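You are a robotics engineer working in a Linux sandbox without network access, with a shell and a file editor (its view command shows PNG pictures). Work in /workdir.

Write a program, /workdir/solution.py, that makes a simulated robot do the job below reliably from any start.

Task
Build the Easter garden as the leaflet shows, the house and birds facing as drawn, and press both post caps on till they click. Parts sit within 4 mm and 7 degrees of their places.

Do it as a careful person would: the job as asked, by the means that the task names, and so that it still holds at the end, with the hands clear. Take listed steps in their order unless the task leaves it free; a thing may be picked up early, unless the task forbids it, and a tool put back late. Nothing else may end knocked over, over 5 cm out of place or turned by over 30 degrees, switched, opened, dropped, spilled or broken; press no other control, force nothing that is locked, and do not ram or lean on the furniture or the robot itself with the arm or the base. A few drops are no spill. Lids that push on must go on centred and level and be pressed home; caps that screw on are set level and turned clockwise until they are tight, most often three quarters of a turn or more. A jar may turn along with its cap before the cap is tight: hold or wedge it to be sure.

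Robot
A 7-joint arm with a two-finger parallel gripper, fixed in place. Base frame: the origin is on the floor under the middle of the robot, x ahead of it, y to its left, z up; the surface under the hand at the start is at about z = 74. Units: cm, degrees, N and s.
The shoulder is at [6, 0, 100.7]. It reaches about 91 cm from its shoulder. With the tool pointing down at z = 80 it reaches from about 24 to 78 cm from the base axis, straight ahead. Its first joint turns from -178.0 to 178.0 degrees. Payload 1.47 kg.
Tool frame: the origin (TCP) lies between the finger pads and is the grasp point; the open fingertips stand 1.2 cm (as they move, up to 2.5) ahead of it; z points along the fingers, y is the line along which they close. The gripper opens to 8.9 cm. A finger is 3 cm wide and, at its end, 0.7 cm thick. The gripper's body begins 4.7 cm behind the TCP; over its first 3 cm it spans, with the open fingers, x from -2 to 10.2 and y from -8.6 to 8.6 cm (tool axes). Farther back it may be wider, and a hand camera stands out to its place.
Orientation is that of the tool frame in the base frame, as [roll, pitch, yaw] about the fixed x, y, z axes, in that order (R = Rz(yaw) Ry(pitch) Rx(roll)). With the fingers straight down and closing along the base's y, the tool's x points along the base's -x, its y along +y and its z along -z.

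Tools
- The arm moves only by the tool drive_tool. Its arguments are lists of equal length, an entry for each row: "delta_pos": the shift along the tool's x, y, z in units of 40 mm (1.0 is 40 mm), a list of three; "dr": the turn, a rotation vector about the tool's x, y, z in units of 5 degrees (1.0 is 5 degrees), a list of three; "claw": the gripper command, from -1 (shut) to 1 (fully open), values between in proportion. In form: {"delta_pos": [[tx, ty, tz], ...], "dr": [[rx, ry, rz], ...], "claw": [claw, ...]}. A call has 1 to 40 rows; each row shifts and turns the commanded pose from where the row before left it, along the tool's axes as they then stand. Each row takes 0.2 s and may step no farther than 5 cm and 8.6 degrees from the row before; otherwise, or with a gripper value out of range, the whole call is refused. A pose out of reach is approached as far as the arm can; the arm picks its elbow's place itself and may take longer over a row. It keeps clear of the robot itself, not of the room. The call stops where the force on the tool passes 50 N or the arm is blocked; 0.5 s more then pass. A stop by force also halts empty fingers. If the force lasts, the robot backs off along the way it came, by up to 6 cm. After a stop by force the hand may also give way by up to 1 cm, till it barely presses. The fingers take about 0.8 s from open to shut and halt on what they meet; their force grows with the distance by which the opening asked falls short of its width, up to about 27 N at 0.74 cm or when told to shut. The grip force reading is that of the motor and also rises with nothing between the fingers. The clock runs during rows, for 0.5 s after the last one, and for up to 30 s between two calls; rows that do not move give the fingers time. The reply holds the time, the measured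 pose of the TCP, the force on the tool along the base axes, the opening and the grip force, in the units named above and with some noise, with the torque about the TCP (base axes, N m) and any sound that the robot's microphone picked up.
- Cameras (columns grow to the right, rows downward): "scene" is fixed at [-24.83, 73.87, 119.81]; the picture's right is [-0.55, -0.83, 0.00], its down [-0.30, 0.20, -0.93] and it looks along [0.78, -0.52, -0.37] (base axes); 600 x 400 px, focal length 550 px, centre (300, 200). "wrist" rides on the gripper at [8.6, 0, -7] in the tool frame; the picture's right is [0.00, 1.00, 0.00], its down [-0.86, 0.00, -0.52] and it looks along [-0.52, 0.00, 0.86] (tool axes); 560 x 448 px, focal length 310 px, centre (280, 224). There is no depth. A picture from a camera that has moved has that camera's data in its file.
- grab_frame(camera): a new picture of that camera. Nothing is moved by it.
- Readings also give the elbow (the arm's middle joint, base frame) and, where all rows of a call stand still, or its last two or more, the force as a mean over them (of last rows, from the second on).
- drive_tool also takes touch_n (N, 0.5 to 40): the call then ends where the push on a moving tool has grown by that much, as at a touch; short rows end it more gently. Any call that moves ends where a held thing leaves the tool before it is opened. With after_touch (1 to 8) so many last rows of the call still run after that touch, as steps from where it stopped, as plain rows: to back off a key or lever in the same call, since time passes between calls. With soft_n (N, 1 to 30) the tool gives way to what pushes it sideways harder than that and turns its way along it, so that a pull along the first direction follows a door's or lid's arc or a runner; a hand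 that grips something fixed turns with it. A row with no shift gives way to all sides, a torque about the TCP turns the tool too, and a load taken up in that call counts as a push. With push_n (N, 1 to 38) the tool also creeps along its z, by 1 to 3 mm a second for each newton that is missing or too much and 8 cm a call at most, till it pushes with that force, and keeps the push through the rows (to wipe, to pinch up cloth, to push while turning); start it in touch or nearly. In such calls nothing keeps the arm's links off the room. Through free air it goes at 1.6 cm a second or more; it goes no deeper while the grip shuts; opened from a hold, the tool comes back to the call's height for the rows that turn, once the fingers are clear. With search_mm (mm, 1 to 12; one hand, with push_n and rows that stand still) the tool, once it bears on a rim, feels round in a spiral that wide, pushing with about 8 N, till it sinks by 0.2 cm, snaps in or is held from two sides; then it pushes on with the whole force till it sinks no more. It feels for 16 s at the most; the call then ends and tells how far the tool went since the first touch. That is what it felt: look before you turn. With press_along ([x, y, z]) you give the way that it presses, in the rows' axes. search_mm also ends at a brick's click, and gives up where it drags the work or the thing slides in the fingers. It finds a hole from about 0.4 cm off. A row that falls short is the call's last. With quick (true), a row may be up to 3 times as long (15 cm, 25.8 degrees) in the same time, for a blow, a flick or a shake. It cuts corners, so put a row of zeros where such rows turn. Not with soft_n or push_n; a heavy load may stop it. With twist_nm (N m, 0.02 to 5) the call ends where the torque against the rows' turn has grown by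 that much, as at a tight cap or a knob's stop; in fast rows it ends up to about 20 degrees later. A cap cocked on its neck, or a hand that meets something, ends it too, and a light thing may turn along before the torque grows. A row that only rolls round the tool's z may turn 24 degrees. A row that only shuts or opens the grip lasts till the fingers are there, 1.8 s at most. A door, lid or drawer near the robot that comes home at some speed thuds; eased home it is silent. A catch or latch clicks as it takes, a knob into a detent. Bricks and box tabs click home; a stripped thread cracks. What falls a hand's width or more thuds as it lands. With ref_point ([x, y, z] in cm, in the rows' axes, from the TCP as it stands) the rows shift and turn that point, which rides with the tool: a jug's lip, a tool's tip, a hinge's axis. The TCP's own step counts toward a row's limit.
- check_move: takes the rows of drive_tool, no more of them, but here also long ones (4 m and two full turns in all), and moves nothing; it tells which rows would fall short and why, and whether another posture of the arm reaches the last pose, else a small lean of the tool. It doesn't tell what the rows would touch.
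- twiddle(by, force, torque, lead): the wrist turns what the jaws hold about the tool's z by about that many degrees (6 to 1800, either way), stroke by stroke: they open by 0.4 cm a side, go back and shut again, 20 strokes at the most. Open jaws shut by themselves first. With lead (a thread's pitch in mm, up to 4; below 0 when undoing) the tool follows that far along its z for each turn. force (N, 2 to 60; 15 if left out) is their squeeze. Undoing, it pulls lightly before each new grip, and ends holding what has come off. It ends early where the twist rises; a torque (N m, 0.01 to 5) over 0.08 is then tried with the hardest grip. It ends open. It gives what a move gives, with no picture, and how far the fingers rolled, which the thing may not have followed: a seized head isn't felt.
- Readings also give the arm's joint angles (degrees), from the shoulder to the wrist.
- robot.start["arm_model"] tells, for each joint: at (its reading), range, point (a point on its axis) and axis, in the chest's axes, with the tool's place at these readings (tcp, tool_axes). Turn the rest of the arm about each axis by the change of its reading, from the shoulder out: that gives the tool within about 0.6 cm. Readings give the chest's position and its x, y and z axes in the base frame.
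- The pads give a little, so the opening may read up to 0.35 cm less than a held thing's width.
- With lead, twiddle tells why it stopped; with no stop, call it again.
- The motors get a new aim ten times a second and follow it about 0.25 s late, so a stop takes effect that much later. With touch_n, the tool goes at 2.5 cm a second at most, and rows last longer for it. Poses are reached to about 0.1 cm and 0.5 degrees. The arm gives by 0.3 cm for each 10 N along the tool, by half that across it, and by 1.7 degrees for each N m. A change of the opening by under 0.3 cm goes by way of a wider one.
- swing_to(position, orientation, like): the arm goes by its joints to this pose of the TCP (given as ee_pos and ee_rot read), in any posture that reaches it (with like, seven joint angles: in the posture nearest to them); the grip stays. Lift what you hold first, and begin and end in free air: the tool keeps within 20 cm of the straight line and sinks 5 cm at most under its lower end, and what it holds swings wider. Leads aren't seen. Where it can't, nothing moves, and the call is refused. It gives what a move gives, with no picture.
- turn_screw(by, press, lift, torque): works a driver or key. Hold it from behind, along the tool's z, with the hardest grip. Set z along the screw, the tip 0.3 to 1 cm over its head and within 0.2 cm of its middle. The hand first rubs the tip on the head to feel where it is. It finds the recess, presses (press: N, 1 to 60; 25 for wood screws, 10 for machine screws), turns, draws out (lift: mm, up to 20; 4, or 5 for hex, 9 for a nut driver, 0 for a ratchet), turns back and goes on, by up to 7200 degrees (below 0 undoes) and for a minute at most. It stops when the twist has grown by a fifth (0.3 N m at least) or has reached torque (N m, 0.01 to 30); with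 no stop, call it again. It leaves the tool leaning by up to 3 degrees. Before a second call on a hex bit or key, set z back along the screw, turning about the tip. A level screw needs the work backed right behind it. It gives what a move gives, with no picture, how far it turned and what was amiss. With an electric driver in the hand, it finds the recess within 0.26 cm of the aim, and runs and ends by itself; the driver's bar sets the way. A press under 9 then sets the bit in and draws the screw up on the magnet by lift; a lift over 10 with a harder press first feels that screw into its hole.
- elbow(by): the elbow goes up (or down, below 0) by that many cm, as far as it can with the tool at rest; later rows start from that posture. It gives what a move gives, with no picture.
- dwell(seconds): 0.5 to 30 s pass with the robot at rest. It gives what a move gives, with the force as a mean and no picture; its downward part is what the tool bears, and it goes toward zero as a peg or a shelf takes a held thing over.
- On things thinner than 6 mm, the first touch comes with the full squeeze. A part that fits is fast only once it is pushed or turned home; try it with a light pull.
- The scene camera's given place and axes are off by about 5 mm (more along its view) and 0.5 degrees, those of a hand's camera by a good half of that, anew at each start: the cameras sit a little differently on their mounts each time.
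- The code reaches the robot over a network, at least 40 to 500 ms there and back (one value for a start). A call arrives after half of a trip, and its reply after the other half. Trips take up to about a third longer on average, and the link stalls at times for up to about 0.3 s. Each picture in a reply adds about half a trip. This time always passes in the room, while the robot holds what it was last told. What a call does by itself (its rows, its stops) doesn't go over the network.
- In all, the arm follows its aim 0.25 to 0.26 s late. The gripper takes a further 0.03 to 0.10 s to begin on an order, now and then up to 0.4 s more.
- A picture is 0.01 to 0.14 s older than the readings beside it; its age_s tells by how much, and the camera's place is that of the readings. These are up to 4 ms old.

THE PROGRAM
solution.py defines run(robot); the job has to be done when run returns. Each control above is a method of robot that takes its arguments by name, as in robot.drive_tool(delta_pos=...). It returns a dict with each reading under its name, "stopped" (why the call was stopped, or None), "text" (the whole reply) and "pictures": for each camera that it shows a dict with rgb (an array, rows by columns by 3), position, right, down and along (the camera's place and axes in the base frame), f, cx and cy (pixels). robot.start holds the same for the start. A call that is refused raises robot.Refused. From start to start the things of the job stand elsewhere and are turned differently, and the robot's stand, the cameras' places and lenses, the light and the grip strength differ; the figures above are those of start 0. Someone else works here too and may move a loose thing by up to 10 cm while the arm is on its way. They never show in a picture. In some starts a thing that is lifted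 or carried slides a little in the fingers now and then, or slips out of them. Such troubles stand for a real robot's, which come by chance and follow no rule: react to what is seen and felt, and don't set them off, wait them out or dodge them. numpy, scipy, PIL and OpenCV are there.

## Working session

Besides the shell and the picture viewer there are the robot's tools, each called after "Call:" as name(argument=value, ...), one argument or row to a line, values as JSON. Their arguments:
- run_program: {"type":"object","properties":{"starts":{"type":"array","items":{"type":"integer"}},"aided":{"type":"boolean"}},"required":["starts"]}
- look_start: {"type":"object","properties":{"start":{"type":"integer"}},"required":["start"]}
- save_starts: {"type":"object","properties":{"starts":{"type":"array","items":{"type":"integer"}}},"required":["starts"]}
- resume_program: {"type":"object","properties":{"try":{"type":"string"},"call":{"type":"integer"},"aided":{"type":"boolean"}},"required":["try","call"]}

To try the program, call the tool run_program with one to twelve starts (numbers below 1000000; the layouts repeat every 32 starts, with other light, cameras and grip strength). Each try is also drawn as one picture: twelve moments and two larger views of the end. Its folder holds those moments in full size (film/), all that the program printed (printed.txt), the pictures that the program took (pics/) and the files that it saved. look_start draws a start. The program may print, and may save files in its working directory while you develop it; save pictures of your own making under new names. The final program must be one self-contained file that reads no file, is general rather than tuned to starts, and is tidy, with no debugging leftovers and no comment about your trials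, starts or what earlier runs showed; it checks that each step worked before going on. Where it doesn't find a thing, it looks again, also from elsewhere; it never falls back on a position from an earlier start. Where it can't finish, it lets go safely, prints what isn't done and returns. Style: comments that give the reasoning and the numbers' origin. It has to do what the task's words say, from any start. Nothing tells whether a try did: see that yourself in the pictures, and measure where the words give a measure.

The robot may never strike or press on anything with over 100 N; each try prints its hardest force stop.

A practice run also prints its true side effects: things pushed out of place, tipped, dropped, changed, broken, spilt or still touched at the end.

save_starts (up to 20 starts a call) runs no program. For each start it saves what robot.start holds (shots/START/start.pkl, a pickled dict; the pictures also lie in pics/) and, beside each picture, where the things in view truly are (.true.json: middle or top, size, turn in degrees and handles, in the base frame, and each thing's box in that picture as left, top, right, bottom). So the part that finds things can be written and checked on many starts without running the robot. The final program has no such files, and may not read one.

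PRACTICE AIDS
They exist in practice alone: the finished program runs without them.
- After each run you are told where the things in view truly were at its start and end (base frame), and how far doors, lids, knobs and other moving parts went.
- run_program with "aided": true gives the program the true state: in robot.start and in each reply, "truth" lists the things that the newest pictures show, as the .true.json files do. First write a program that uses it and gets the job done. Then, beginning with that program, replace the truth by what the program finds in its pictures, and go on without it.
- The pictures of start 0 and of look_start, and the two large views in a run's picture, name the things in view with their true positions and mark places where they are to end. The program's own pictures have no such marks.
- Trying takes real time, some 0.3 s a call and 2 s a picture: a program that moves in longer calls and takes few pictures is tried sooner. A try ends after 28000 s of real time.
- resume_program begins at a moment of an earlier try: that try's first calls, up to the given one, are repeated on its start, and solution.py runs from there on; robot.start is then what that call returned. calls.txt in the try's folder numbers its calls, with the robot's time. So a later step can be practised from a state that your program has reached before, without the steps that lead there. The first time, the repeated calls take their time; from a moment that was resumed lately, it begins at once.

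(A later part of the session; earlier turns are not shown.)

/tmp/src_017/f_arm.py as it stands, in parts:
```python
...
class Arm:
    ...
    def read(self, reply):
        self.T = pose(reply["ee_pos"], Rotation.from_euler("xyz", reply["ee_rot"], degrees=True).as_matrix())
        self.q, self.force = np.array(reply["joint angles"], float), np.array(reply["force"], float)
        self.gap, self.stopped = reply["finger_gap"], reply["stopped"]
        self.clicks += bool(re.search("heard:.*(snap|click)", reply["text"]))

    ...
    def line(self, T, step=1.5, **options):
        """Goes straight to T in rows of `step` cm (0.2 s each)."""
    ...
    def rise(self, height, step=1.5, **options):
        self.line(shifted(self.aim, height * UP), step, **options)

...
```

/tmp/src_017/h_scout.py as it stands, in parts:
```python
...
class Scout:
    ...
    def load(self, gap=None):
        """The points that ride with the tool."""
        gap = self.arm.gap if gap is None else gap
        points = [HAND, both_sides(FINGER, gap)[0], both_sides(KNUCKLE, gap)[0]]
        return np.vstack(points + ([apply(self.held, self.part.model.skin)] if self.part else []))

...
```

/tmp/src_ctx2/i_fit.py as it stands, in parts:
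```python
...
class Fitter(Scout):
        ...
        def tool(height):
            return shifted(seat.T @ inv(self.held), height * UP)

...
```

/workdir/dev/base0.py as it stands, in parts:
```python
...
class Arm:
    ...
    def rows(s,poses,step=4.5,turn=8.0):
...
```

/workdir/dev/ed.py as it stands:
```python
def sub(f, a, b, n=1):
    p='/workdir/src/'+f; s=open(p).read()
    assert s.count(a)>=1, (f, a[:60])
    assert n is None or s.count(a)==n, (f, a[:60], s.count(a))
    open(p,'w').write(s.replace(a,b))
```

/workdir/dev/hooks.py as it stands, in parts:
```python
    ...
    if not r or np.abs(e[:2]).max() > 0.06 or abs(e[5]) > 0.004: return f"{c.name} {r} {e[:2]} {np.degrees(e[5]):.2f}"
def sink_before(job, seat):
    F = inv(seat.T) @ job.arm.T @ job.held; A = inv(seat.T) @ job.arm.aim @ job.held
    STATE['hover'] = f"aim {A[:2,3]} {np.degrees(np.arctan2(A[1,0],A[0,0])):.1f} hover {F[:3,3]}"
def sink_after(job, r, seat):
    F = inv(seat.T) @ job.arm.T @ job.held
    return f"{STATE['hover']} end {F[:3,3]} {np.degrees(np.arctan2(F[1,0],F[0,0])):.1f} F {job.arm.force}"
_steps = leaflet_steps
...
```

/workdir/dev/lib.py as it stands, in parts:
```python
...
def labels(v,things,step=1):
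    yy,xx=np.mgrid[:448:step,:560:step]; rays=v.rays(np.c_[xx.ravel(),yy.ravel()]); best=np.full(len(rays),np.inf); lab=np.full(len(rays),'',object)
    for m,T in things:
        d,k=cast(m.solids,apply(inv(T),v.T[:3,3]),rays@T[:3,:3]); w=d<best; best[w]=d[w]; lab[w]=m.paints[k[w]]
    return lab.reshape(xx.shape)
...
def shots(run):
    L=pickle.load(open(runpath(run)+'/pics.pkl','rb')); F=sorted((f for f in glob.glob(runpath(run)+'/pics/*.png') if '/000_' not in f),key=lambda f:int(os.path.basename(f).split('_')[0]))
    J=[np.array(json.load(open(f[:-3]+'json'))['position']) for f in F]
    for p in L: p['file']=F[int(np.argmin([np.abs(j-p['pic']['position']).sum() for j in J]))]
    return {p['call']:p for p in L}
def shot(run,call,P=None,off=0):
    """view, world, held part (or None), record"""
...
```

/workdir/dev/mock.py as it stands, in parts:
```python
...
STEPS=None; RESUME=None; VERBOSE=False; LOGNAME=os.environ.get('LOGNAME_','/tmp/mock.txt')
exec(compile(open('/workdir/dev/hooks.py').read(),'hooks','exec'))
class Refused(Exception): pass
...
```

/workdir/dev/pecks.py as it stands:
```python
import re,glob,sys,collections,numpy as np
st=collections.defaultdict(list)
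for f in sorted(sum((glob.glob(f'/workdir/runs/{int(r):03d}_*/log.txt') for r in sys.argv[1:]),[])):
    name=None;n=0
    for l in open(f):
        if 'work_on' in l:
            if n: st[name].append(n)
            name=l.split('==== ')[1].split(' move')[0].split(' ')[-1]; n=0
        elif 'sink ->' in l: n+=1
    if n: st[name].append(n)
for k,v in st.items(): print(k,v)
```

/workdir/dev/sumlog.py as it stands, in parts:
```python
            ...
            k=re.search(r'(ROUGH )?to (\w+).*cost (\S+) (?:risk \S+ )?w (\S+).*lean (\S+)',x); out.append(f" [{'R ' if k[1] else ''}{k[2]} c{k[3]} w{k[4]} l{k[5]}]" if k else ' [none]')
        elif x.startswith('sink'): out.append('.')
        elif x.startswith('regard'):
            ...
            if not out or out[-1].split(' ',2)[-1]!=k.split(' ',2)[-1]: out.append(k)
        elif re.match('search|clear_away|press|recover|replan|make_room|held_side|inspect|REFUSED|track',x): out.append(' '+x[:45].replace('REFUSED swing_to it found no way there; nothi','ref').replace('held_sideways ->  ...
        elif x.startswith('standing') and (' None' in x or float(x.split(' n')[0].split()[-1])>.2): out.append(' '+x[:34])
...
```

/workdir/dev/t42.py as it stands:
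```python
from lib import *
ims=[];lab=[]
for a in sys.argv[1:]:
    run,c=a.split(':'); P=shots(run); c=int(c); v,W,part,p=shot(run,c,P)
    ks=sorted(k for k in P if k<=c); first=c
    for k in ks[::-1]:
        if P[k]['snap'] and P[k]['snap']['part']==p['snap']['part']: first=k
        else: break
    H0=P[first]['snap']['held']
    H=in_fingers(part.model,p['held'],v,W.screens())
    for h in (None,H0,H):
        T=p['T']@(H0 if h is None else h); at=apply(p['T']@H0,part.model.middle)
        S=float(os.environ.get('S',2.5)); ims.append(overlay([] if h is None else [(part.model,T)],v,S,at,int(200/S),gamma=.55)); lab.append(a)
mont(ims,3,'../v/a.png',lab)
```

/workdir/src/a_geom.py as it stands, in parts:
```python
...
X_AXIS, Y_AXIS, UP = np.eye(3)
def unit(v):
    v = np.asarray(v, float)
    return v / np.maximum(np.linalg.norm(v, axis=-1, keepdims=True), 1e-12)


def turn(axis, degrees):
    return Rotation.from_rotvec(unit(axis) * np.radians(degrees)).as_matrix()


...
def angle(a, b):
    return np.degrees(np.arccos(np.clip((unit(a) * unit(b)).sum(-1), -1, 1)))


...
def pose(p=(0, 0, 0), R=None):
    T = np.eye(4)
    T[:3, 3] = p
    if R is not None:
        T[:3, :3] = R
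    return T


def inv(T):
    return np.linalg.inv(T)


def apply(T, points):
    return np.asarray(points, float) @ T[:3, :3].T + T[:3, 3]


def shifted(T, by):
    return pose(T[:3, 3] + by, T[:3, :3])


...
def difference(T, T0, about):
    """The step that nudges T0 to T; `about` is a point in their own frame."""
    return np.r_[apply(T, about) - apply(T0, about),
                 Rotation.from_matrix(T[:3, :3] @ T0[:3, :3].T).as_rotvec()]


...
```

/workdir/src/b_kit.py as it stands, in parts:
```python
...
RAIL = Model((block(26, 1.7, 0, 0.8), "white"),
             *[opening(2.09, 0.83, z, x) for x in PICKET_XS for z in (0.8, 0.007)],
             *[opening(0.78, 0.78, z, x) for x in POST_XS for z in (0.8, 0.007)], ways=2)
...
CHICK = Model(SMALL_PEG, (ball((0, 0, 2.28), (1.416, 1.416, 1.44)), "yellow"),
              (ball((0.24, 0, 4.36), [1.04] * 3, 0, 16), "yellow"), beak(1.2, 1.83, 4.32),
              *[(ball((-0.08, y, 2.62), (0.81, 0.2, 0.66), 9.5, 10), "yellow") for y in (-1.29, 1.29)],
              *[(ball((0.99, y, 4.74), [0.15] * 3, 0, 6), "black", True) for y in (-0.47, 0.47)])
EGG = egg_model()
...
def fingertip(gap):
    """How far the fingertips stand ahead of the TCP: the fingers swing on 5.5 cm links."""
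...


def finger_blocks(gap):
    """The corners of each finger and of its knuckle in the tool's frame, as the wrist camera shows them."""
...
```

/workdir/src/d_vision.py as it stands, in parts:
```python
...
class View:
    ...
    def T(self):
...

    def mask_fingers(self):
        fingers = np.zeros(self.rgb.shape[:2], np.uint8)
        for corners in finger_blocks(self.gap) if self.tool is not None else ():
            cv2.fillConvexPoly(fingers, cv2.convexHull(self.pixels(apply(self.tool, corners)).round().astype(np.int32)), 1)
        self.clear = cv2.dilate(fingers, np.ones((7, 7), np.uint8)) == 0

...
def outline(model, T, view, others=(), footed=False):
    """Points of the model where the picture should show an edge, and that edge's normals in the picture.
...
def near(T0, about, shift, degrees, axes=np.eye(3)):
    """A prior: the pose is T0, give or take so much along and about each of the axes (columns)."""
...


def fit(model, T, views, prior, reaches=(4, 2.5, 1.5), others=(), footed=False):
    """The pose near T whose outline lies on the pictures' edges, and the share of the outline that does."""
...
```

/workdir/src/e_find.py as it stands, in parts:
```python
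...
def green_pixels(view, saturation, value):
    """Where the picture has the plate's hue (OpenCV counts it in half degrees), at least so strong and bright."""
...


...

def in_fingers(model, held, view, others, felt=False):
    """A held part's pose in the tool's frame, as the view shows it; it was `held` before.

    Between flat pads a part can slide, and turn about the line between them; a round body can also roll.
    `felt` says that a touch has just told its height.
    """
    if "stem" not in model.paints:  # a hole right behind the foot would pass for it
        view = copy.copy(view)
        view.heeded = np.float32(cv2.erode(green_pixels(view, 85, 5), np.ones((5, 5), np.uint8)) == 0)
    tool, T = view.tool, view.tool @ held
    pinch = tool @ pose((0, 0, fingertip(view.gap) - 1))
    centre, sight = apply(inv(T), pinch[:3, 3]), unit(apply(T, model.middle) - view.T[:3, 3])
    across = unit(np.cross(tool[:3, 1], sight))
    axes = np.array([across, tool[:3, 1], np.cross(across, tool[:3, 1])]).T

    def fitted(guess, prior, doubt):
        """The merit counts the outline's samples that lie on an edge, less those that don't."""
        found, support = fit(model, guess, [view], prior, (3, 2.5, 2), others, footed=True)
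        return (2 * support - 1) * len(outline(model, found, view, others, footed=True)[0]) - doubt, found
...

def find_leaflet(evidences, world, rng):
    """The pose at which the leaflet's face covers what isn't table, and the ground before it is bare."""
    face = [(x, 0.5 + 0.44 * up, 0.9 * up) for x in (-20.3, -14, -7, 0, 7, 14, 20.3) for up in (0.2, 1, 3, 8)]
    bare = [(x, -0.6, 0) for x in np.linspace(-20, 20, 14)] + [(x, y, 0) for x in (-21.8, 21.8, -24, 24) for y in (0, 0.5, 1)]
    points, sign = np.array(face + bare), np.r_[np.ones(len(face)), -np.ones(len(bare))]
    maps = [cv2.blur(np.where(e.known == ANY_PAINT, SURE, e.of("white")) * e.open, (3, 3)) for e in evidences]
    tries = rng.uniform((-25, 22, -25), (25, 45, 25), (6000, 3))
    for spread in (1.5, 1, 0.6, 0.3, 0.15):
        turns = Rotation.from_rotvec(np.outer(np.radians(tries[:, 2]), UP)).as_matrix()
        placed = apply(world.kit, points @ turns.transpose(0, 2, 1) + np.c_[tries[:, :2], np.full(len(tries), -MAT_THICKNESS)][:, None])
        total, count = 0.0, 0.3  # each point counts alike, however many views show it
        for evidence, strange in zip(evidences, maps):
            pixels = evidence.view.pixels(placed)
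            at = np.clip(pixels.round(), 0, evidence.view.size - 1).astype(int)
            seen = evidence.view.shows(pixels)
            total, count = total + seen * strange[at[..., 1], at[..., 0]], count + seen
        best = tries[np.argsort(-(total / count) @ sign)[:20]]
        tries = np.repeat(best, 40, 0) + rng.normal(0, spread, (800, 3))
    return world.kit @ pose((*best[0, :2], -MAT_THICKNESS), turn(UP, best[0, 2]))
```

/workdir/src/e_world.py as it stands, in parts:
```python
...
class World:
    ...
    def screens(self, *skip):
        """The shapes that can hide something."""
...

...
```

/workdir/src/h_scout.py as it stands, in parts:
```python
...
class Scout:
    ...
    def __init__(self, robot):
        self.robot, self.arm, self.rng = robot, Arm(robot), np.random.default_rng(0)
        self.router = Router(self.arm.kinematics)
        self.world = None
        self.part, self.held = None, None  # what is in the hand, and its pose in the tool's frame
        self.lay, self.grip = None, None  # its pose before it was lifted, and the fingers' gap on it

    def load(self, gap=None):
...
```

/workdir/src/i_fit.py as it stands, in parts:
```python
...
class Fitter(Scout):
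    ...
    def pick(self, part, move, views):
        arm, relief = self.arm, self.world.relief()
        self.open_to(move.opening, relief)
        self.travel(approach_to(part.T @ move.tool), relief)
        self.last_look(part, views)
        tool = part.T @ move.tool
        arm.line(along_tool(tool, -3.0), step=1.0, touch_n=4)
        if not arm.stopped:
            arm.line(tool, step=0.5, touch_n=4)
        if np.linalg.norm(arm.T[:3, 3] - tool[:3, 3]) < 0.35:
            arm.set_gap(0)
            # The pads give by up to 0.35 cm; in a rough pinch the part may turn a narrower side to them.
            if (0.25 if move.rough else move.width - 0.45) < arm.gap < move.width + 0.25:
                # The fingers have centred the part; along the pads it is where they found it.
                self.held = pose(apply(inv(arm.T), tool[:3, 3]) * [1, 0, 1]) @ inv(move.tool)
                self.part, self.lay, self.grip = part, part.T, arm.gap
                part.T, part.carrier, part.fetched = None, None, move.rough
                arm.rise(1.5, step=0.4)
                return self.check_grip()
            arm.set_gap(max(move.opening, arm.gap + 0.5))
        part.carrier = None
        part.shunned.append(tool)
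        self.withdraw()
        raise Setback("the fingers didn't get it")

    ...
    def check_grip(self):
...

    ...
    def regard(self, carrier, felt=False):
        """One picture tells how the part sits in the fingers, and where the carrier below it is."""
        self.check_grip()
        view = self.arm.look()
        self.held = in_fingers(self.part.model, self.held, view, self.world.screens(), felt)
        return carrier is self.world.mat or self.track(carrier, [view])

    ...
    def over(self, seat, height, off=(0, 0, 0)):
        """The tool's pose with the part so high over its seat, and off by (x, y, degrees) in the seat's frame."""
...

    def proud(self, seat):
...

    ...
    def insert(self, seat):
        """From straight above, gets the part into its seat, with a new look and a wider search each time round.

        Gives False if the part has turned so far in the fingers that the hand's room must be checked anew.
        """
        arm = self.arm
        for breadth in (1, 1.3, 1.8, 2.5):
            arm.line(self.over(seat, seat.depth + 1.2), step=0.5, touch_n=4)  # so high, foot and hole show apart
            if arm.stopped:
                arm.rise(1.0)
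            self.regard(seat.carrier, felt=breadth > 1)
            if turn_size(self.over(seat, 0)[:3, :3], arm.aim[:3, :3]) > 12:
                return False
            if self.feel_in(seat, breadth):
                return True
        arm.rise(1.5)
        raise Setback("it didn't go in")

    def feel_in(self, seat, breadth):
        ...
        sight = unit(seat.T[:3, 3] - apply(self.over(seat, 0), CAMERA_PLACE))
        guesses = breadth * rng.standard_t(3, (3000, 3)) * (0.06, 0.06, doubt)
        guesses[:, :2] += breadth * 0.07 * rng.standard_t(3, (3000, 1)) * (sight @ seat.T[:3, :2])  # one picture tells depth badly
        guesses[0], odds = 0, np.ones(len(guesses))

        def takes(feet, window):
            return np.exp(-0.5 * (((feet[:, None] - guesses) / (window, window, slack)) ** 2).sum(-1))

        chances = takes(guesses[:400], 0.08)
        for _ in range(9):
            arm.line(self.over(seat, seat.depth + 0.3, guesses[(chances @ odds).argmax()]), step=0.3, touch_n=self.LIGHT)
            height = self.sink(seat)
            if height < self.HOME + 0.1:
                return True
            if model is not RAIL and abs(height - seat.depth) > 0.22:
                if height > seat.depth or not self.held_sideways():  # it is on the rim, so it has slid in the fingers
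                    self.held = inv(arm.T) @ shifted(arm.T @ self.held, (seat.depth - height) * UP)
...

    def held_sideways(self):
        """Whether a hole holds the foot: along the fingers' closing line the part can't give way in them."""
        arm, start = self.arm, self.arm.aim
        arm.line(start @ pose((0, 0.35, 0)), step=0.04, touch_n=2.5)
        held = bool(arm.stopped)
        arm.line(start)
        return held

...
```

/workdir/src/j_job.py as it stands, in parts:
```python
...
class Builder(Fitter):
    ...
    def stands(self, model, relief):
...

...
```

```bash
cd /workdir; sed -i "s/if 'work_on' in l/if 'work_on ====' in l/" dev/pecks.py; python3 dev/pecks.py 15 16 17 18; grep -h "sink ->" runs/01[5-8]*/log.txt | python3 -c "
import sys,re,numpy as np
A=np.array([[float(x) for x in re.findall(r'-?\d+\.\d*',l.split('aim')[1])][:10] for l in sys.stdin])
print(len(A),'hover-aim',(A[:,3:5]-A[:,:2]).std(0),'end-aim',(A[:,6:8]-A[:,:2]).std(0),'end-hover',(A[:,6:8]-A[:,3:5]).std(0))"
```

```text
post [5, 11, 12, 3, 3, 1, 6, 1, 1, 2, 3, 2]
picket [5, 2, 3, 1, 1, 3, 1, 1, 2, 1, 1, 1, 1, 1, 1, 1, 2, 1, 1, 2, 2, 1, 1, 1, 6, 6, 3, 5, 1, 2, 2, 6, 1]
rail [1, 1, 1, 1, 1]
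cap [1, 1, 1, 3, 1, 1, 1, 1, 3, 1]
house [1, 1, 1, 36, 1, 1]
roof [1, 1, 1, 2, 1]
tulip [4, 1, 2, 3, 1, 2, 3, 1, 2, 1, 1, 2, 2, 1, 2]
hen [1, 1, 1, 1, 1, 1, 3]
chick [4, 4, 1, 15, 1, 1, 1, 1, 1, 36, 1, 10]
egg [3, 1, 2, 9, 12]
325 hover-aim [0.06233637 0.05743842] end-aim [0.05975136 0.06040225] end-hover [0.06798468 0.0637477 ]
```

```bash
cd /workdir/dev; cat > /tmp/e4.py <<'E'
import sys; sys.path.insert(0,'/workdir/dev')
from ed import sub
sub('d_vision.py','''    def mask_fingers(self):
        fingers = np.zeros(self.rgb.shape[:2], np.uint8)
        for corners in finger_blocks(self.gap) if self.tool is not None else ():
''','''    def mask_fingers(self, pads_too=True):
        """Notes where the fingers don't hide the view. What they hold shows in front of their pads."""
        fingers = np.zeros(self.rgb.shape[:2], np.uint8)
        for corners in finger_blocks(self.gap) if self.tool is not None else ():
            corners = corners[pads_too | (corners[:, 0] > 0)]
''')
sub('e_find.py','''    if "stem" not in model.paints:  # a hole right behind the foot would pass for it
        view = copy.copy(view)
''','''    view = copy.copy(view)
    view.mask_fingers(pads_too=False)
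    if "stem" not in model.paints:  # a hole right behind the foot would pass for it
''')
E
python3 /tmp/e4.py; cat > t43.py <<'E'
from lib import *
import multiprocessing as mp
def cases(run):
    P=shots(run); last=None; out=[]
    for c in sorted(P):
        s=P[c]['snap']
        if s and s['part'] is not None:
            if last!=s['part']: H0=s['held']; n=0
            if n<2: out.append((run,c,H0,n))
            n+=1
        last=s and s['part']
    return out
def prep(run,c):
    v,W,part,p=shot(run,c); m=part.model; v.mask_fingers(False)
    if 'stem' not in m.paints: v.heeded=np.float32(cv2.erode(green_pixels(v,85,5),np.ones((5,5),np.uint8))==0)
    return v,W.screens(),part
def frame(m,v,T):
    pinch=v.tool@pose((0,0,fingertip(v.gap)-1)); centre,sight=apply(inv(T),pinch[:3,3]),unit(apply(T,m.middle)-v.T[:3,3]); across=unit(np.cross(v.tool[:3,1],sight))
    return pinch,centre,across,np.array([across,v.tool[:3,1],np.cross(across,v.tool[:3,1])]).T
def job(a):
    run,c,H0,n=a; v,oth,part=prep(run,c); m=part.model; T=v.tool@H0; pinch,centre,across,axes=frame(m,v,T); out=[]
    for s in (-.24,-.12,0,.12):
        g=shifted(T,s*across); F,sup=fit(m,g,[v],near(g,centre,(.08,.06,.02),(.5,1,.5),axes),(3,2.5,2),oth,footed=True); N=len(outline(m,F,v,oth,footed=True)[0]); out.append(((2*sup-1)*N-20*abs(s),sup,N,F))
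    _,sup,N,F=max(out,key=lambda o:o[0]); d=difference(F,T,centre)
    return run,c,n,part.name,sup,N,d[:3]@axes,np.degrees(d[3:])@axes,H0,inv(v.tool)@F
if __name__=='__main__':
    C=sum((cases(r) for r in '15s7,16s4,16s7,17s6,17s9,18s4,18s0'.split(',')),[])
    R=mp.Pool(2).map(job,C); pickle.dump(R,open('/tmp/labels.pkl','wb'))
    for run in sorted({r[0] for r in R}):
        print(run,' '.join(f"{r[3].split()[-1][:3]}{r[6][0]*100:+.0f}({r[4]*10:.0f})" for r in R if r[0]==run and r[2]==0))
E
OMP_NUM_THREADS=1 python3 t43.py
```

```text
15s7 pos+2(10)
16s4 pos-5(10) pos-8(10) pic-3(10) pic-3(10) pic-5(10)
16s7 pos-1(10) pos+1(10) pic-2(10) pic-4(10) pic-2(10) pic-1(10) pic-7(10) pic+5(10) rai+3(8) cap+1(10) cap+1(10) hou-0(9) roo-1(10) tul-1(9) tul+2(10) tul-3(9) hen+4(9) chi+1(8) chi+0(9) egg+2(9)
17s6 pos+4(10) pos+5(10) pic+1(10) pic-1(10) pic-2(10) pic-1(10) pic-1(10) pic-3(10) rai+10(8) cap+3(10) cap-9(10) hou+1(9) roo-3(9) tul-2(9) tul-0(10) tul-6(9) tul-5(9) hen+7(9) hen+1(9) chi+0(9) chi+2(9) egg+5(10)
17s9 pos+2(10) pos-2(9) pic-2(10) pic-4(10) pic-3(10) pic-5(10) pic-4(10) pic-0(10) rai+18(9) cap-7(10) cap+5(10) hou+6(7) hou+3(9) hou-1(9) hou+8(6) roo+15(6) tul+4(9) tul-3(9) tul+10(9) tul+13(9) tul+5(9) hen-3(8) hen-0(9) hen+2(8) chi+5(9) chi+1(9) egg+6(8)
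18s0 pos-4(10) pos+2(10) pic-12(10) pic-0(10) pic-5(10) pic-2(10) pic-5(10) pic-5(10) rai+4(9) cap-11(10) cap-9(10) hou-13(9) hou+0(9) roo+5(9) tul-2(10) tul-3(10) tul-1(10) tul-1(10) hen-6(9) chi-9(9) chi+3(10) chi-1(10) egg+3(10) egg-13(10)
18s4 pos-3(10) pos-7(10) pic-6(10) pic-5(10) pic-3(10) pic-2(10) pic-6(10) pic-6(10) rai+3(9) cap-7(10) cap-10(9) hou-12(8) roo-2(10) tul-0(10) tul-3(10) tul-8(10) tul-10(9) hen-9(9) chi-4(9) chi-5(9) chi-11(8) egg-9(10)
```

```bash
cd /workdir/dev; cat > t44.py <<'E'
from t43 import *
R=[r for r in pickle.load(open('/tmp/labels.pkl','rb')) if not (r[0]=='17s9' and (r[3] in('rail','roof') or r[3]=='house' and r[4]<.8))]
SL=[(0,0),(.3,0),(.5,3),(.2,-8)]
def job2(r):
    run,c,n,name,_,_,_,_,H0,L=r; v,oth,part=prep(run,c); m=part.model; res=[]; down=v.tool[:3,1]*v.tool[2,1]-UP; Lw=v.tool@L
    for d,a in (SL if n==0 and c%2 or n==1 and c%3==0 else SL[:1]):
        T=v.tool@H0; pinch=frame(m,v,T)[0]; T=inv(shifted(pinch@pose(R=turn(Y_AXIS,a))@inv(pinch),d*down))@T
        pinch,centre,across,axes=frame(m,v,T); rows=[]
        H=[(s,0,0,(.08,.06,.02),(.5,1,.5)) for s in (-.12,0,.12)]+[(0,deg,drop,(.1,.06,.02),(.5,3,.5)) for deg in (0,-4,4,-10,10,-18,18) for drop in (-.3,0,.25,.5,.8)]
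        for s,deg,drop,ps,pr in H:
            g=shifted(pinch@pose(R=turn(Y_AXIS,deg))@inv(pinch)@T,drop*down+s*across); F,sup=fit(m,g,[v],near(g,centre,ps,pr,axes),(3,2.5,2),oth,footed=True); N=len(outline(m,F,v,oth,footed=True)[0])
            e=F[:3,3]-Lw[:3,3]; rows.append((sup*N,(1-sup)*N,s,deg,drop,np.linalg.norm(e[:2]),e[2],angle(F[:3,2],Lw[:3,2])))
        res.append((run,c,name,d,a,np.array(rows)))
    return res
if __name__=='__main__':
    pickle.dump(sum(mp.Pool(2).map(job2,R,1),[]),open('/tmp/hyp.pkl','wb'))
E
time OMP_NUM_THREADS=1 python3 t44.py; cat > t45.py <<'E'
import pickle,numpy as np,itertools
D=pickle.load(open('/tmp/hyp.pkl','rb')); print(len(D))
def ev(a,b,base,kd,kr,show=False):
    bad={}
    for run,c,name,d,ang,A in D:
        slid=np.arange(len(A))>2
        m=a*A[:,0]-b*A[:,1]-slid*base-kr*abs(A[:,3])-kd*abs(A[:,4])-20*abs(A[:,2]); k=m.argmax()
        err=A[k,5]>.15 or A[k,7]>4
        bad.setdefault((d,ang),[]).append(err)
        if show and err: print(run,c,name,d,ang,A[k].round(2),'best',A[A[:,5].argmin()].round(2)[:6])
    return [f'{sum(v)}/{len(v)}' for v in bad.values()]
for a,b in ((1,1),(.5,1),(.25,1),(.5,1.5),(0,1)):
    for base,kd,kr in ((16,15,1),(8,10,1),(8,5,.5),(4,5,.5)): print(a,b,base,kd,kr,ev(a,b,base,kd,kr))
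E
python3 t45.py
```

```text
510
1 1 16 15 1 ['5/225', '3/95', '17/95', '41/95']
1 1 8 10 1 ['9/225', '3/95', '15/95', '36/95']
1 1 8 5 0.5 ['12/225', '7/95', '18/95', '33/95']
1 1 4 5 0.5 ['14/225', '8/95', '22/95', '32/95']
0.5 1 16 15 1 ['4/225', '4/95', '19/95', '46/95']
0.5 1 8 10 1 ['4/225', '3/95', '15/95', '42/95']
0.5 1 8 5 0.5 ['6/225', '4/95', '13/95', '34/95']
0.5 1 4 5 0.5 ['10/225', '5/95', '15/95', '32/95']
0.25 1 16 15 1 ['4/225', '3/95', '23/95', '44/95']
0.25 1 8 10 1 ['4/225', '2/95', '13/95', '45/95']
0.25 1 8 5 0.5 ['4/225', '2/95', '14/95', '40/95']
0.25 1 4 5 0.5 ['5/225', '4/95', '15/95', '37/95']
0.5 1.5 16 15 1 ['4/225', '2/95', '17/95', '43/95']
0.5 1.5 8 10 1 ['4/225', '2/95', '15/95', '40/95']
0.5 1.5 8 5 0.5 ['7/225', '5/95', '15/95', '33/95']
0.5 1.5 4 5 0.5 ['10/225', '6/95', '15/95', '32/95']
0 1 16 15 1 ['4/225', '2/95', '24/95', '46/95']
0 1 8 10 1 ['4/225', '1/95', '18/95', '46/95']
0 1 8 5 0.5 ['4/225', '1/95', '18/95', '44/95']
0 1 4 5 0.5 ['5/225', '1/95', '16/95', '42/95']
real	4m37.303s
user	9m2.128s
sys	0m1.561s
```

```bash
cd /workdir/dev; python3 - <<'E' | grep -v " 0.2 -8" | cut -c1-150
exec(open('t45.py').read().split('for a,b in')[0])
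np.set_printoptions(suppress=True,linewidth=200)
ev(.4,1,8,7,.6,True)
E
```

```text
510
16s7 189 picket 0.5 3 [50.    0.    0.   10.    0.    0.39  0.51  6.64] best [41.69  1.31  0.    4.    0.5   0.01]
16s7 215 picket 0.5 3 [54.85  0.15  0.    4.    0.    0.29  0.47  3.11] best [54.   0.   0.   4.   0.5  0. ]
16s7 267 picket 0 0 [15.86  0.14 -0.12  0.    0.    0.16  0.17  0.05] best [16.37  0.63  0.12  0.    0.    0.  ]
16s7 267 picket 0.3 0 [33.    0.   -0.12  0.    0.    0.27  0.55  0.67] best [15.4   2.6   0.12  0.    0.    0.  ]
16s7 267 picket 0.5 3 [34.    0.    0.    0.    0.    0.27  0.61  3.14] best [19.68  0.32  0.    4.    0.    0.03]
16s7 317 cap 0.5 3 [124.42   0.58   0.     0.     0.5    0.11  -0.02   6.57] best [39.31 88.69  0.   -4.    0.    0.01]
17s6 95 picket 0 0 [28.    0.    0.    0.    0.    0.3  -0.23  0.75] best [26.    0.    0.   -4.    0.5   0.01]
17s6 117 picket 0.5 3 [21.    1.    0.    0.    0.    0.24  0.51  2.94] best [19.09  0.91  0.    0.   -0.3   0.11]
17s6 137 picket 0.5 3 [54.    0.    0.    4.    0.    0.28  0.47  2.86] best [52.   0.   0.   4.   0.5  0. ]
17s9 97 picket 0.5 3 [53.    0.    0.    4.    0.    0.21  0.48  2.31] best [54.   0.   0.   4.   0.5  0. ]
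17s9 226 picket 0 0 [26.16  0.84  0.    0.    0.    0.2  -0.19  0.25] best [35.92  4.08  0.   -4.   -0.3   0.04]
17s9 282 cap 0.5 3 [133.     0.     0.     0.     0.5    0.08   0.01   6.14] best [54.54 73.46  0.   -4.    0.8   0.  ]
17s9 603 purple tulip 0.3 0 [185.85   6.15   0.     0.     0.     0.25  -0.33   5.44] best [191.79  13.21   0.     4.     0.8    0.06]
18s0 95 picket 0 0 [18.    0.    0.    0.    0.    0.26 -0.22  0.53] best [19.    0.    0.   -4.    0.25  0.01]
18s0 117 picket 0.5 3 [52.    1.    0.    4.    0.    0.21  0.48  2.29] best [52.    0.    0.    4.    0.5   0.01]
18s0 201 picket 0.5 3 [52.    0.    0.12  0.    0.    0.15  0.3   1.01] best [52.    0.    0.    4.    0.5   0.01]
18s0 258 picket 0.5 3 [86.    0.    0.   18.    0.25  0.87  0.29 14.27] best [31.06  4.94  0.    0.    0.    0.01]
18s0 313 cap 0.5 3 [133.     1.     0.     0.     0.25   0.02   0.12   6.84] best [138.    0.    0.    4.    0.5   0. ]
18s0 345 cap 0.5 3 [109.     3.     0.12   0.     0.     0.17   0.29   2.82] best [112.    0.    0.    4.    0.5   0. ]
```

```bash
cd /workdir/dev; cat > /tmp/e5.py <<'E'
import sys; sys.path.insert(0,'/workdir/dev')
from ed import sub
s=open('/workdir/src/e_find.py').read()
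a=s.index('def in_fingers('); b=s.index('def find_leaflet(')
s=s[:a]+'''def in_fingers(model, held, gripped, view, others, felt=False):
    """A held part's pose in the tool's frame, as the view shows it. It was `held` last, and `gripped` at first.

    Between flat pads a part can slide, and turn about the line between them; a round body can also roll.
    `felt` says that a touch has just told its height.
    """
    view = copy.copy(view)
    view.mask_fingers(pads_too=False)
    if "stem" not in model.paints:  # a hole right behind the foot would pass for it
        view.heeded = np.float32(cv2.erode(green_pixels(view, 85, 5), np.ones((5, 5), np.uint8)) == 0)
    tool, T = view.tool, view.tool @ held
    pinch = tool @ pose((0, 0, fingertip(view.gap) - 1))
    centre, sight = apply(inv(T), pinch[:3, 3]), unit(apply(T, model.middle) - view.T[:3, 3])
    across = unit(np.cross(tool[:3, 1], sight))
    axes = np.array([across, tool[:3, 1], np.cross(across, tool[:3, 1])]).T

    def fitted(guess, prior, doubt):
        """An edge may lie on the outline by chance, so a sample without one weighs more than a sample with one."""
        found, support = fit(model, guess, [view], prior, (3, 2.5, 2), others, footed=True)
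        return (0.4 * support - (1 - support)) * len(outline(model, found, view, others, footed=True)[0]) - doubt, found

    fits = []
    for (start, doubt), aside in itertools.product(((T, 0), (tool @ gripped, 4)), (0, -0.12, 0.12)):  # the pick's own error
        guess = shifted(start, aside * across)
        fits.append(fitted(guess, near(guess, centre, (0.08, 0.06, 0.02), (0.5, 1, 0.5), axes), doubt + 20 * abs(aside)))
    down = tool[:3, 1] * tool[2, 1] - UP
    for degrees, drop in itertools.product((0, -4, 4, -10, 10, -18, 18), (0,) if felt else (-0.3, 0, 0.25, 0.5, 0.8)):
        guess = shifted(pinch @ pose(R=turn(Y_AXIS, degrees)) @ inv(pinch) @ T, drop * down)
        doubt = (2 if felt else 8) + 0.7 * abs(degrees) + 7 * abs(drop)  # unless it shows plainly, the part stayed as it was
        fits.append(fitted(guess, near(guess, centre, (0.03 if felt else 0.1, 0.06, 0.02), (0.5, 3, 0.5), axes), doubt))
    T = max(fits, key=lambda f: f[0])[1]
    if model in (CHICK, EGG):
        spun = [(T @ pose(R=turn(UP, spin)), abs(spin) / 2) for spin in range(-40, 50, 10)]
        T = max((fitted(guess, near(guess, centre, 0.03, (2, 2, 5), guess[:3, :3]), doubt) for guess, doubt in spun), key=lambda f: f[0])[1]
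    return inv(tool) @ T


'''+s[b:]
open('/workdir/src/e_find.py','w').write(s)
sub('i_fit.py','in_fingers(self.part.model, self.held, view,','in_fingers(self.part.model, self.held, self.gripped, view,')
sub('i_fit.py','self.held = pose(apply(inv(arm.T), tool[:3, 3])','self.held = self.gripped = pose(apply(inv(arm.T), tool[:3, 3])')
sub('h_scout.py','''        self.lay, self.grip = None, None  # its pose before it was lifted, and the fingers' gap on it
''','''        self.gripped, self.grip = None, None  # that pose when the fingers shut on it, and their gap then
        self.lay = None  # its pose before it was lifted
''')
s=open('/workdir/src/i_fit.py').read()
a=s.index('        chances = takes('); b=s.index('    def held_sideways')
s=s[:a]+'''        chances, rim, jams = takes(guesses[:400], 0.08), seat.depth - 0.06, 0
        for _ in range(8):
            arm.line(self.over(seat, seat.depth + 0.3, guesses[(chances @ odds).argmax()]), step=0.3, touch_n=self.LIGHT)
            height = self.sink(seat, self.LIGHT)
            if height < self.HOME + 0.1:
                return True
            if model is not RAIL and abs(height - seat.depth) > 0.22 and (height > seat.depth or not self.held_sideways()):
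                self.held = inv(arm.T) @ shifted(arm.T @ self.held, (seat.depth - height) * UP)  # on the rim, so it has slid
                return False
            rim = max(rim, height)
            caught = height < rim - 0.06  # on the hole's chamfer, where a harder push centres it and turns it true
            if caught and self.sink(seat, 2 * self.LIGHT) < min(seat.depth - 0.5, 0.7):
                return True
            foot = inv(seat.T) @ arm.T @ self.held
            foot = np.r_[foot[:2, 3], np.degrees(np.arctan2(foot[1, 0], foot[0, 0]))][None]
            odds *= (1 - 0.85 * takes(foot, 0.06)[0]) * (0.2 + takes(foot, 0.1, 360)[0] if caught else 1 - 0.5 * takes(foot, 0.1, 360)[0])
            if self.proud(seat) < seat.depth - 0.15:
                arm.rise(seat.depth + 0.2 - self.proud(seat), step=0.4)
                jams += 1
            if jams == 3:  # it must be askew in the fingers
                break
        return False

    def sink(self, seat, force):
        """Lowers the part as long as it gains ground. Gives how proud it then stands.

        The arm stops 0.25 s late and takes 30 N a cm, so at 0.2 cm a second it overshoots by 1.5 N.
        A touch also takes the strain out of the arm, so that the next push starts better centred.
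        """
        arm, before = self.arm, min(seat.depth, self.proud(seat))
        arm.rise(before - 0.6 - self.proud(seat), step=0.04, touch_n=force)
        while self.HOME < self.proud(seat) < before - 0.03:
            before = self.proud(seat)
            if arm.stopped and before > 0.6:
                arm.rise(-0.5, step=0.04, touch_n=force)
            else:
                arm.rise(-before - 0.5, step=0.1, touch_n=self.FIRM if before < 0.6 else force)
        self.check_grip()
        return self.proud(seat)

'''+s[b:]
s=s.replace('''        def takes(feet, window):
            return np.exp(-0.5 * (((feet[:, None] - guesses) / (window, window, slack)) ** 2).sum(-1))''','''        def takes(feet, window, degrees=slack):
            return np.exp(-0.5 * (((feet[:, None] - guesses) / (window, window, degrees)) ** 2).sum(-1))''')
s=s.replace('for breadth in (1, 1.3, 1.8, 2.5):','for breadth in (1, 1.5, 2.5):')
open('/workdir/src/i_fit.py','w').write(s)
s=open('/workdir/dev/hooks.py').read()
s=s.replace("def sink_before(job, seat):","def sink_before(job, seat, force):").replace("def sink_after(job, r, seat):","def sink_after(job, r, seat, force):").replace('''return f"{STATE['hover']} end''','''return f"{'HARD ' * (force > 4)}{STATE['hover']} end''')
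open('/workdir/dev/hooks.py','w').write(s)
s=open('/workdir/dev/sumlog.py').read()
s=s.replace("out.append('.')","out.append('^' if 'HARD' in x else '.')").replace("|REFUSED|track'","|REFUSED|track -> \\w+ False|faces_right -> False'")
open('/workdir/dev/sumlog.py','w').write(s)
s=open('/workdir/dev/pecks.py').read().replace("elif 'sink ->' in l:","elif 'sink ->' in l and 'HARD' not in l:"); open('/workdir/dev/pecks.py','w').write(s)
s=open('/workdir/dev/t42.py').read().replace("p['held'],v,","p['held'],H0,v,"); open('/workdir/dev/t42.py','w').write(s)
E
python3 /tmp/e5.py; cat > t46.py <<'E'
from t43 import *
def j(r):
    run,c,n,name,_,_,_,_,H0,L=r; v,W,part,p=shot(run,c); t=time.time(); H=in_fingers(part.model,H0,H0,v,W.screens()); e=difference(H,H0,np.zeros(3))
    return f"{run}:{c}{name[:3]} {e[:3].round(2)} t{angle(H[:3,2],H0[:3,2]):.0f} s{np.degrees(e[3:])@H0[:3,2]:.0f} {time.time()-t:.1f}s"
if __name__=='__main__':
    R=[r for r in pickle.load(open('/tmp/labels.pkl','rb')) if r[3] in sys.argv[1].split(',')]
    out=mp.Pool(2).map(j,R)
    for k in range(0,len(out),3): print(' | '.join(out[k:k+3]))
E
OMP_NUM_THREADS=1 python3 t46.py chick,egg,house
```

```text
16s7:378hou [-0.08  0.    0.11] t1 s-0 1.3s | 16s7:381hou [-0.08  0.01  0.11] t1 s-0 1.3s | 16s7:579chi [-0.02  0.1  -0.  ] t2 s0 1.9s
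16s7:582chi [-0.02  0.11 -0.  ] t2 s1 1.8s | 16s7:626chi [-0.03  0.04  0.01] t1 s-1 2.0s | 16s7:629chi [-0.02  0.05  0.  ] t1 s1 1.9s
16s7:661egg [-0.06  0.03  0.07] t1 s-3 2.0s | 16s7:664egg [-0.11  0.03  0.14] t0 s-3 1.6s | 17s6:325hou [0.06 0.   0.06] t1 s-0 1.2s
17s6:328hou [0.06 0.   0.06] t1 s-0 1.0s | 17s6:653chi [ 0.01 -0.   -0.01] t0 s1 1.8s | 17s6:656chi [-0.01 -0.02 -0.01] t0 s0 1.9s
17s6:686chi [ 0.02  0.09 -0.01] t2 s4 1.7s | 17s6:689chi [ 0.02  0.08 -0.01] t2 s4 1.7s | 17s6:756egg [-0.01  0.01  0.07] t1 s3 1.8s
17s6:759egg [-0.01  0.02  0.08] t1 s2 1.7s | 17s9:338hou [-0.   -0.01  0.08] t1 s0 1.2s | 17s9:367hou [-0.05 -0.04  0.03] t1 s-0 1.4s
17s9:391hou [-0.12 -0.03  0.12] t0 s-0 1.4s | 17s9:419hou [-0.08 -0.01  0.49] t3 s0 1.3s | 17s9:422hou [-0.08 -0.01  0.5 ] t3 s0 1.3s
17s9:755chi [ 0.01 -0.02  0.01] t2 s-0 2.0s | 17s9:758chi [-0.   -0.03  0.02] t2 s-0 1.9s | 17s9:784chi [ 0.   -0.05 -0.02] t1 s0 2.0s
17s9:787chi [ 0.01 -0.05 -0.02] t1 s0 2.0s | 17s9:815egg [ 0.02 -0.03  0.08] t0 s-13 2.0s | 17s9:818egg [ 0.01 -0.03  0.1 ] t0 s-13 1.9s
18s4:372hou [-0.18 -0.01 -0.02] t1 s0 1.1s | 18s4:375hou [-0.14 -0.04 -0.03] t0 s0 1.1s | 18s4:646chi [-0.07 -0.11 -0.03] t2 s5 1.6s
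18s4:649chi [-0.06 -0.11 -0.04] t1 s1 1.6s | 18s4:761chi [-0.03 -0.09 -0.05] t1 s-0 2.0s | 18s4:764chi [-0.03 -0.17 -0.06] t2 s-1 2.0s
18s4:806chi [-0.11 -0.1  -0.11] t1 s-4 1.7s | 18s4:809chi [-0.08 -0.06 -0.09] t0 s-3 1.7s | 18s4:867egg [-0.15 -0.07  0.02] t1 s2 1.7s
18s4:870egg [-0.15 -0.08  0.02] t1 s1 1.6s | 18s0:380hou [-0.19  0.02 -0.03] t1 s-0 1.2s | 18s0:383hou [-0.15  0.02 -0.05] t0 s-0 1.1s
18s0:625hou [-0.01  0.01  0.04] t0 s0 1.2s | 18s0:628hou [-0.01  0.01  0.04] t0 s0 1.5s | 18s0:906chi [-0.06  0.02 -0.04] t1 s-1 2.3s
18s0:909chi [-0.01  0.01 -0.06] t1 s-2 2.3s | 18s0:928chi [-0.01  0.03  0.03] t1 s3 2.1s | 18s0:931chi [-0.02  0.07  0.03] t2 s4 2.0s
18s0:964chi [-0.05  0.09  0.  ] t2 s2 2.2s | 18s0:967chi [-0.04  0.08 -0.01] t2 s2 2.1s | 18s0:1006egg [-0.03  0.03  0.03] t1 s2 1.5s
18s0:1032egg [-0.19  0.02 -0.01] t2 s1 2.2s | 18s0:1035egg [-0.2   0.02 -0.  ] t2 s2 2.0s
```

```bash
cd /workdir/dev; for s in 13 71 78 40; do awk "/#### seed $s\$/,/#### seed $((s+1))\$/" /tmp/mc_log_4.txt | cut -c14-175 | head -9; done; grep -c . /tmp/mc_a.txt; cat t28.py | head -30
```

```text
#### seed 13
work_on ==== 17 chick move 0
  plan -> NONE
  plan_aside -> ROUGH to mat [-1.34  2.28  2.59] tilt 107 yaw -55 cost 1.9 risk 1.4 w 4.33 open 5.1 lean 19/19 cam [ 0.1 -0.9 -0.3] [ 0.8  0.6 -0.3] tcp [ 1.67 -1
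    last_look -> [0. 0. 0.]
  pick -> gap 4.332894325256348 of 4.332894325256348 off [-0. -0. -0.]
work_on ==== 17 chick move 1
  plan -> NONE
  plan_aside -> to mat [-1.08  3.67  2.08] tilt 107 yaw -119 cost 15.0 risk 0.3 w 2.90 open 3.8 lean 0/1 cam [-0.9  0.5 -0. ] [-0.  1. -0.] tcp [ 1.5  -0.22  1.82
#### seed 71
work_on ==== 5 picket move 0
  plan -> NONE
  plan_aside -> ROUGH to mat [-16.01   0.1    1.28] tilt 90 yaw -0 cost 3.3 risk 2.8 w 7.88 open 8.7 lean 22/22 cam [ 0.9 -0.1  0.4] [-0.9  0.1  0.4] tcp [-1.66 -
    last_look -> [0. 0. 0.]
  pick -> gap 7.875790596008301 of 7.875790596008301 off [ 0. -0. -0.]
work_on ==== 5 picket move 1
  plan -> NONE
  plan_aside -> ROUGH to mat [-18.96  -3.37   1.28] tilt 90 yaw -30 cost 0.0 risk 0.0 w 7.84 open 8.6 lean 3/3 cam [-1. -0.  0.] [-0.9  0.5  0. ] tcp [-0.81 -0.21
#### seed 78
work_on ==== 8 rail move 0
  plan -> NONE
  plan_aside -> NONE
  make_room rail
    clear_away egg
      plan_aside -> to holders [21.  14.   0.2] tilt 0 yaw 180 cost 1.5 risk 0.7 w 2.60 open 3.4 lean 20/20 cam [ 0.2  0.9 -0.3] [ 0.8  0.5 -0.3] tcp [-0.1  -0.07
        last_look -> [0. 0. 0.]
      pick -> gap 2.6 of 2.6 off [0. 0. 0.]
#### seed 40
work_on ==== 0 post move 0
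  plan -> NONE
  plan_aside -> ROUGH to mat [20.41  1.94  1.57] tilt 89 yaw 154 cost 0.0 risk 0.0 w 2.17 open 3.0 lean 3/3 cam [-0.9  0.5  0. ] [0.5 0.9 0. ] tcp [ 1.3  -1.04  5
    last_look -> [0. 0. 0.]
  pick -> gap 2.166804552078247 of 2.166804552078247 off [ 0. -0.  0.]
work_on ==== 0 post move 1
  plan -> NONE
  plan_aside -> to mat [22.14 -1.87  0.97] tilt 90 yaw 75 cost 20.8 risk 11.4 w 1.60 open 2.4 lean 38/17 cam [ 0.4  0.9 -0. ] [ 1.  -0.3  0. ] tcp [2.28 0.   1.98
116
import sys,os
os.environ['LOGNAME_']='/tmp/x.txt'
exec(open('mock.py').read())
def draw(W,c,S=18,H=11):
    im=np.full((int(2*H*S),int(2*H*S),3),200,np.uint8); K=inv(W.kit)
    px=lambda p:(np.c_[p[:,0]-c[0]+H,c[1]+H-p[:,1]]*S).round().astype(np.int32)
    for t in W.things():
        for s in sorted(t.model.bulk,key=lambda s:apply(t.T,s.middle)[2]):
            h,sat,_,_,l,_=PAINTS[s.paint]; col=cv2.cvtColor(np.float32([[[h,sat,min(255,l*90)]]]),cv2.COLOR_HSV2RGB)[0,0]
            P=cv2.convexHull(px(apply(K@t.T,s.points))); cv2.fillConvexPoly(im,P,col.tolist()); cv2.polylines(im,[P],True,(0,0,0))
    return im
if __name__=='__main__':
  ims=[];L=[]
  for s,n in ((2,'hen'),(3,'roof'),(3,'hen'),(5,'egg'),(5,'red tulip'),(6,'red tulip'),(8,'pink tulip'),(9,'red tulip'),(12,'roof')):
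    W=Un(open(f'../runs/013_start{s}/state00.pkl','rb')).load()['world']; p=[p for p in W.parts if p.name==n][0]
    ims.append(draw(W,apply(inv(W.kit)@p.T,p.model.middle))); L.append(f'{s} {n}')
  mont(ims,3,'../v/a.png',L)
```

```bash
cd /workdir; ls; wc -l src/*.py; ls dev | head -100
```

```text
__pycache__
dev
pics
runs
shots
solution.py
src
start0
v
   150 src/a_geom.py
   185 src/b_kit.py
    72 src/c_kin.py
   176 src/d_vision.py
   327 src/e_find.py
   111 src/e_world.py
    69 src/f_arm.py
   313 src/g_plan.py
   215 src/h_scout.py
   252 src/i_fit.py
   287 src/j_job.py
  2157 total
base0.py
build.sh
cal0.py
cfg.py
ed.py
exp1.py
exp2.py
fing.py
hooks.py
lib.py
mc.py
mk.sh
mock.py
mont.py
old
pecks.py
runmock.sh
sf1.py
sf2.py
sf3.py
shapefit.py
sumlog.py
t1.py
t10.py
t11.py
t12.py
t13.py
t14.py
t15.py
t16.py
t17.py
t18.py
t19.py
t2.py
t20.py
t21.py
t22.py
t23.py
t24.py
t25.py
t26.py
t27.py
t28.py
t29.py
t3.py
t30.py
t31.py
t32.py
t33.py
t34.py
t35.py
t36.py
t4.py
t40.py
t41.py
t42.py
t43.py
t44.py
t45.py
t46.py
t5.py
t6.py
t7.py
t8.py
t9.py
t_ins1.py
t_motion.py
t_survey.py
x_base.py
```

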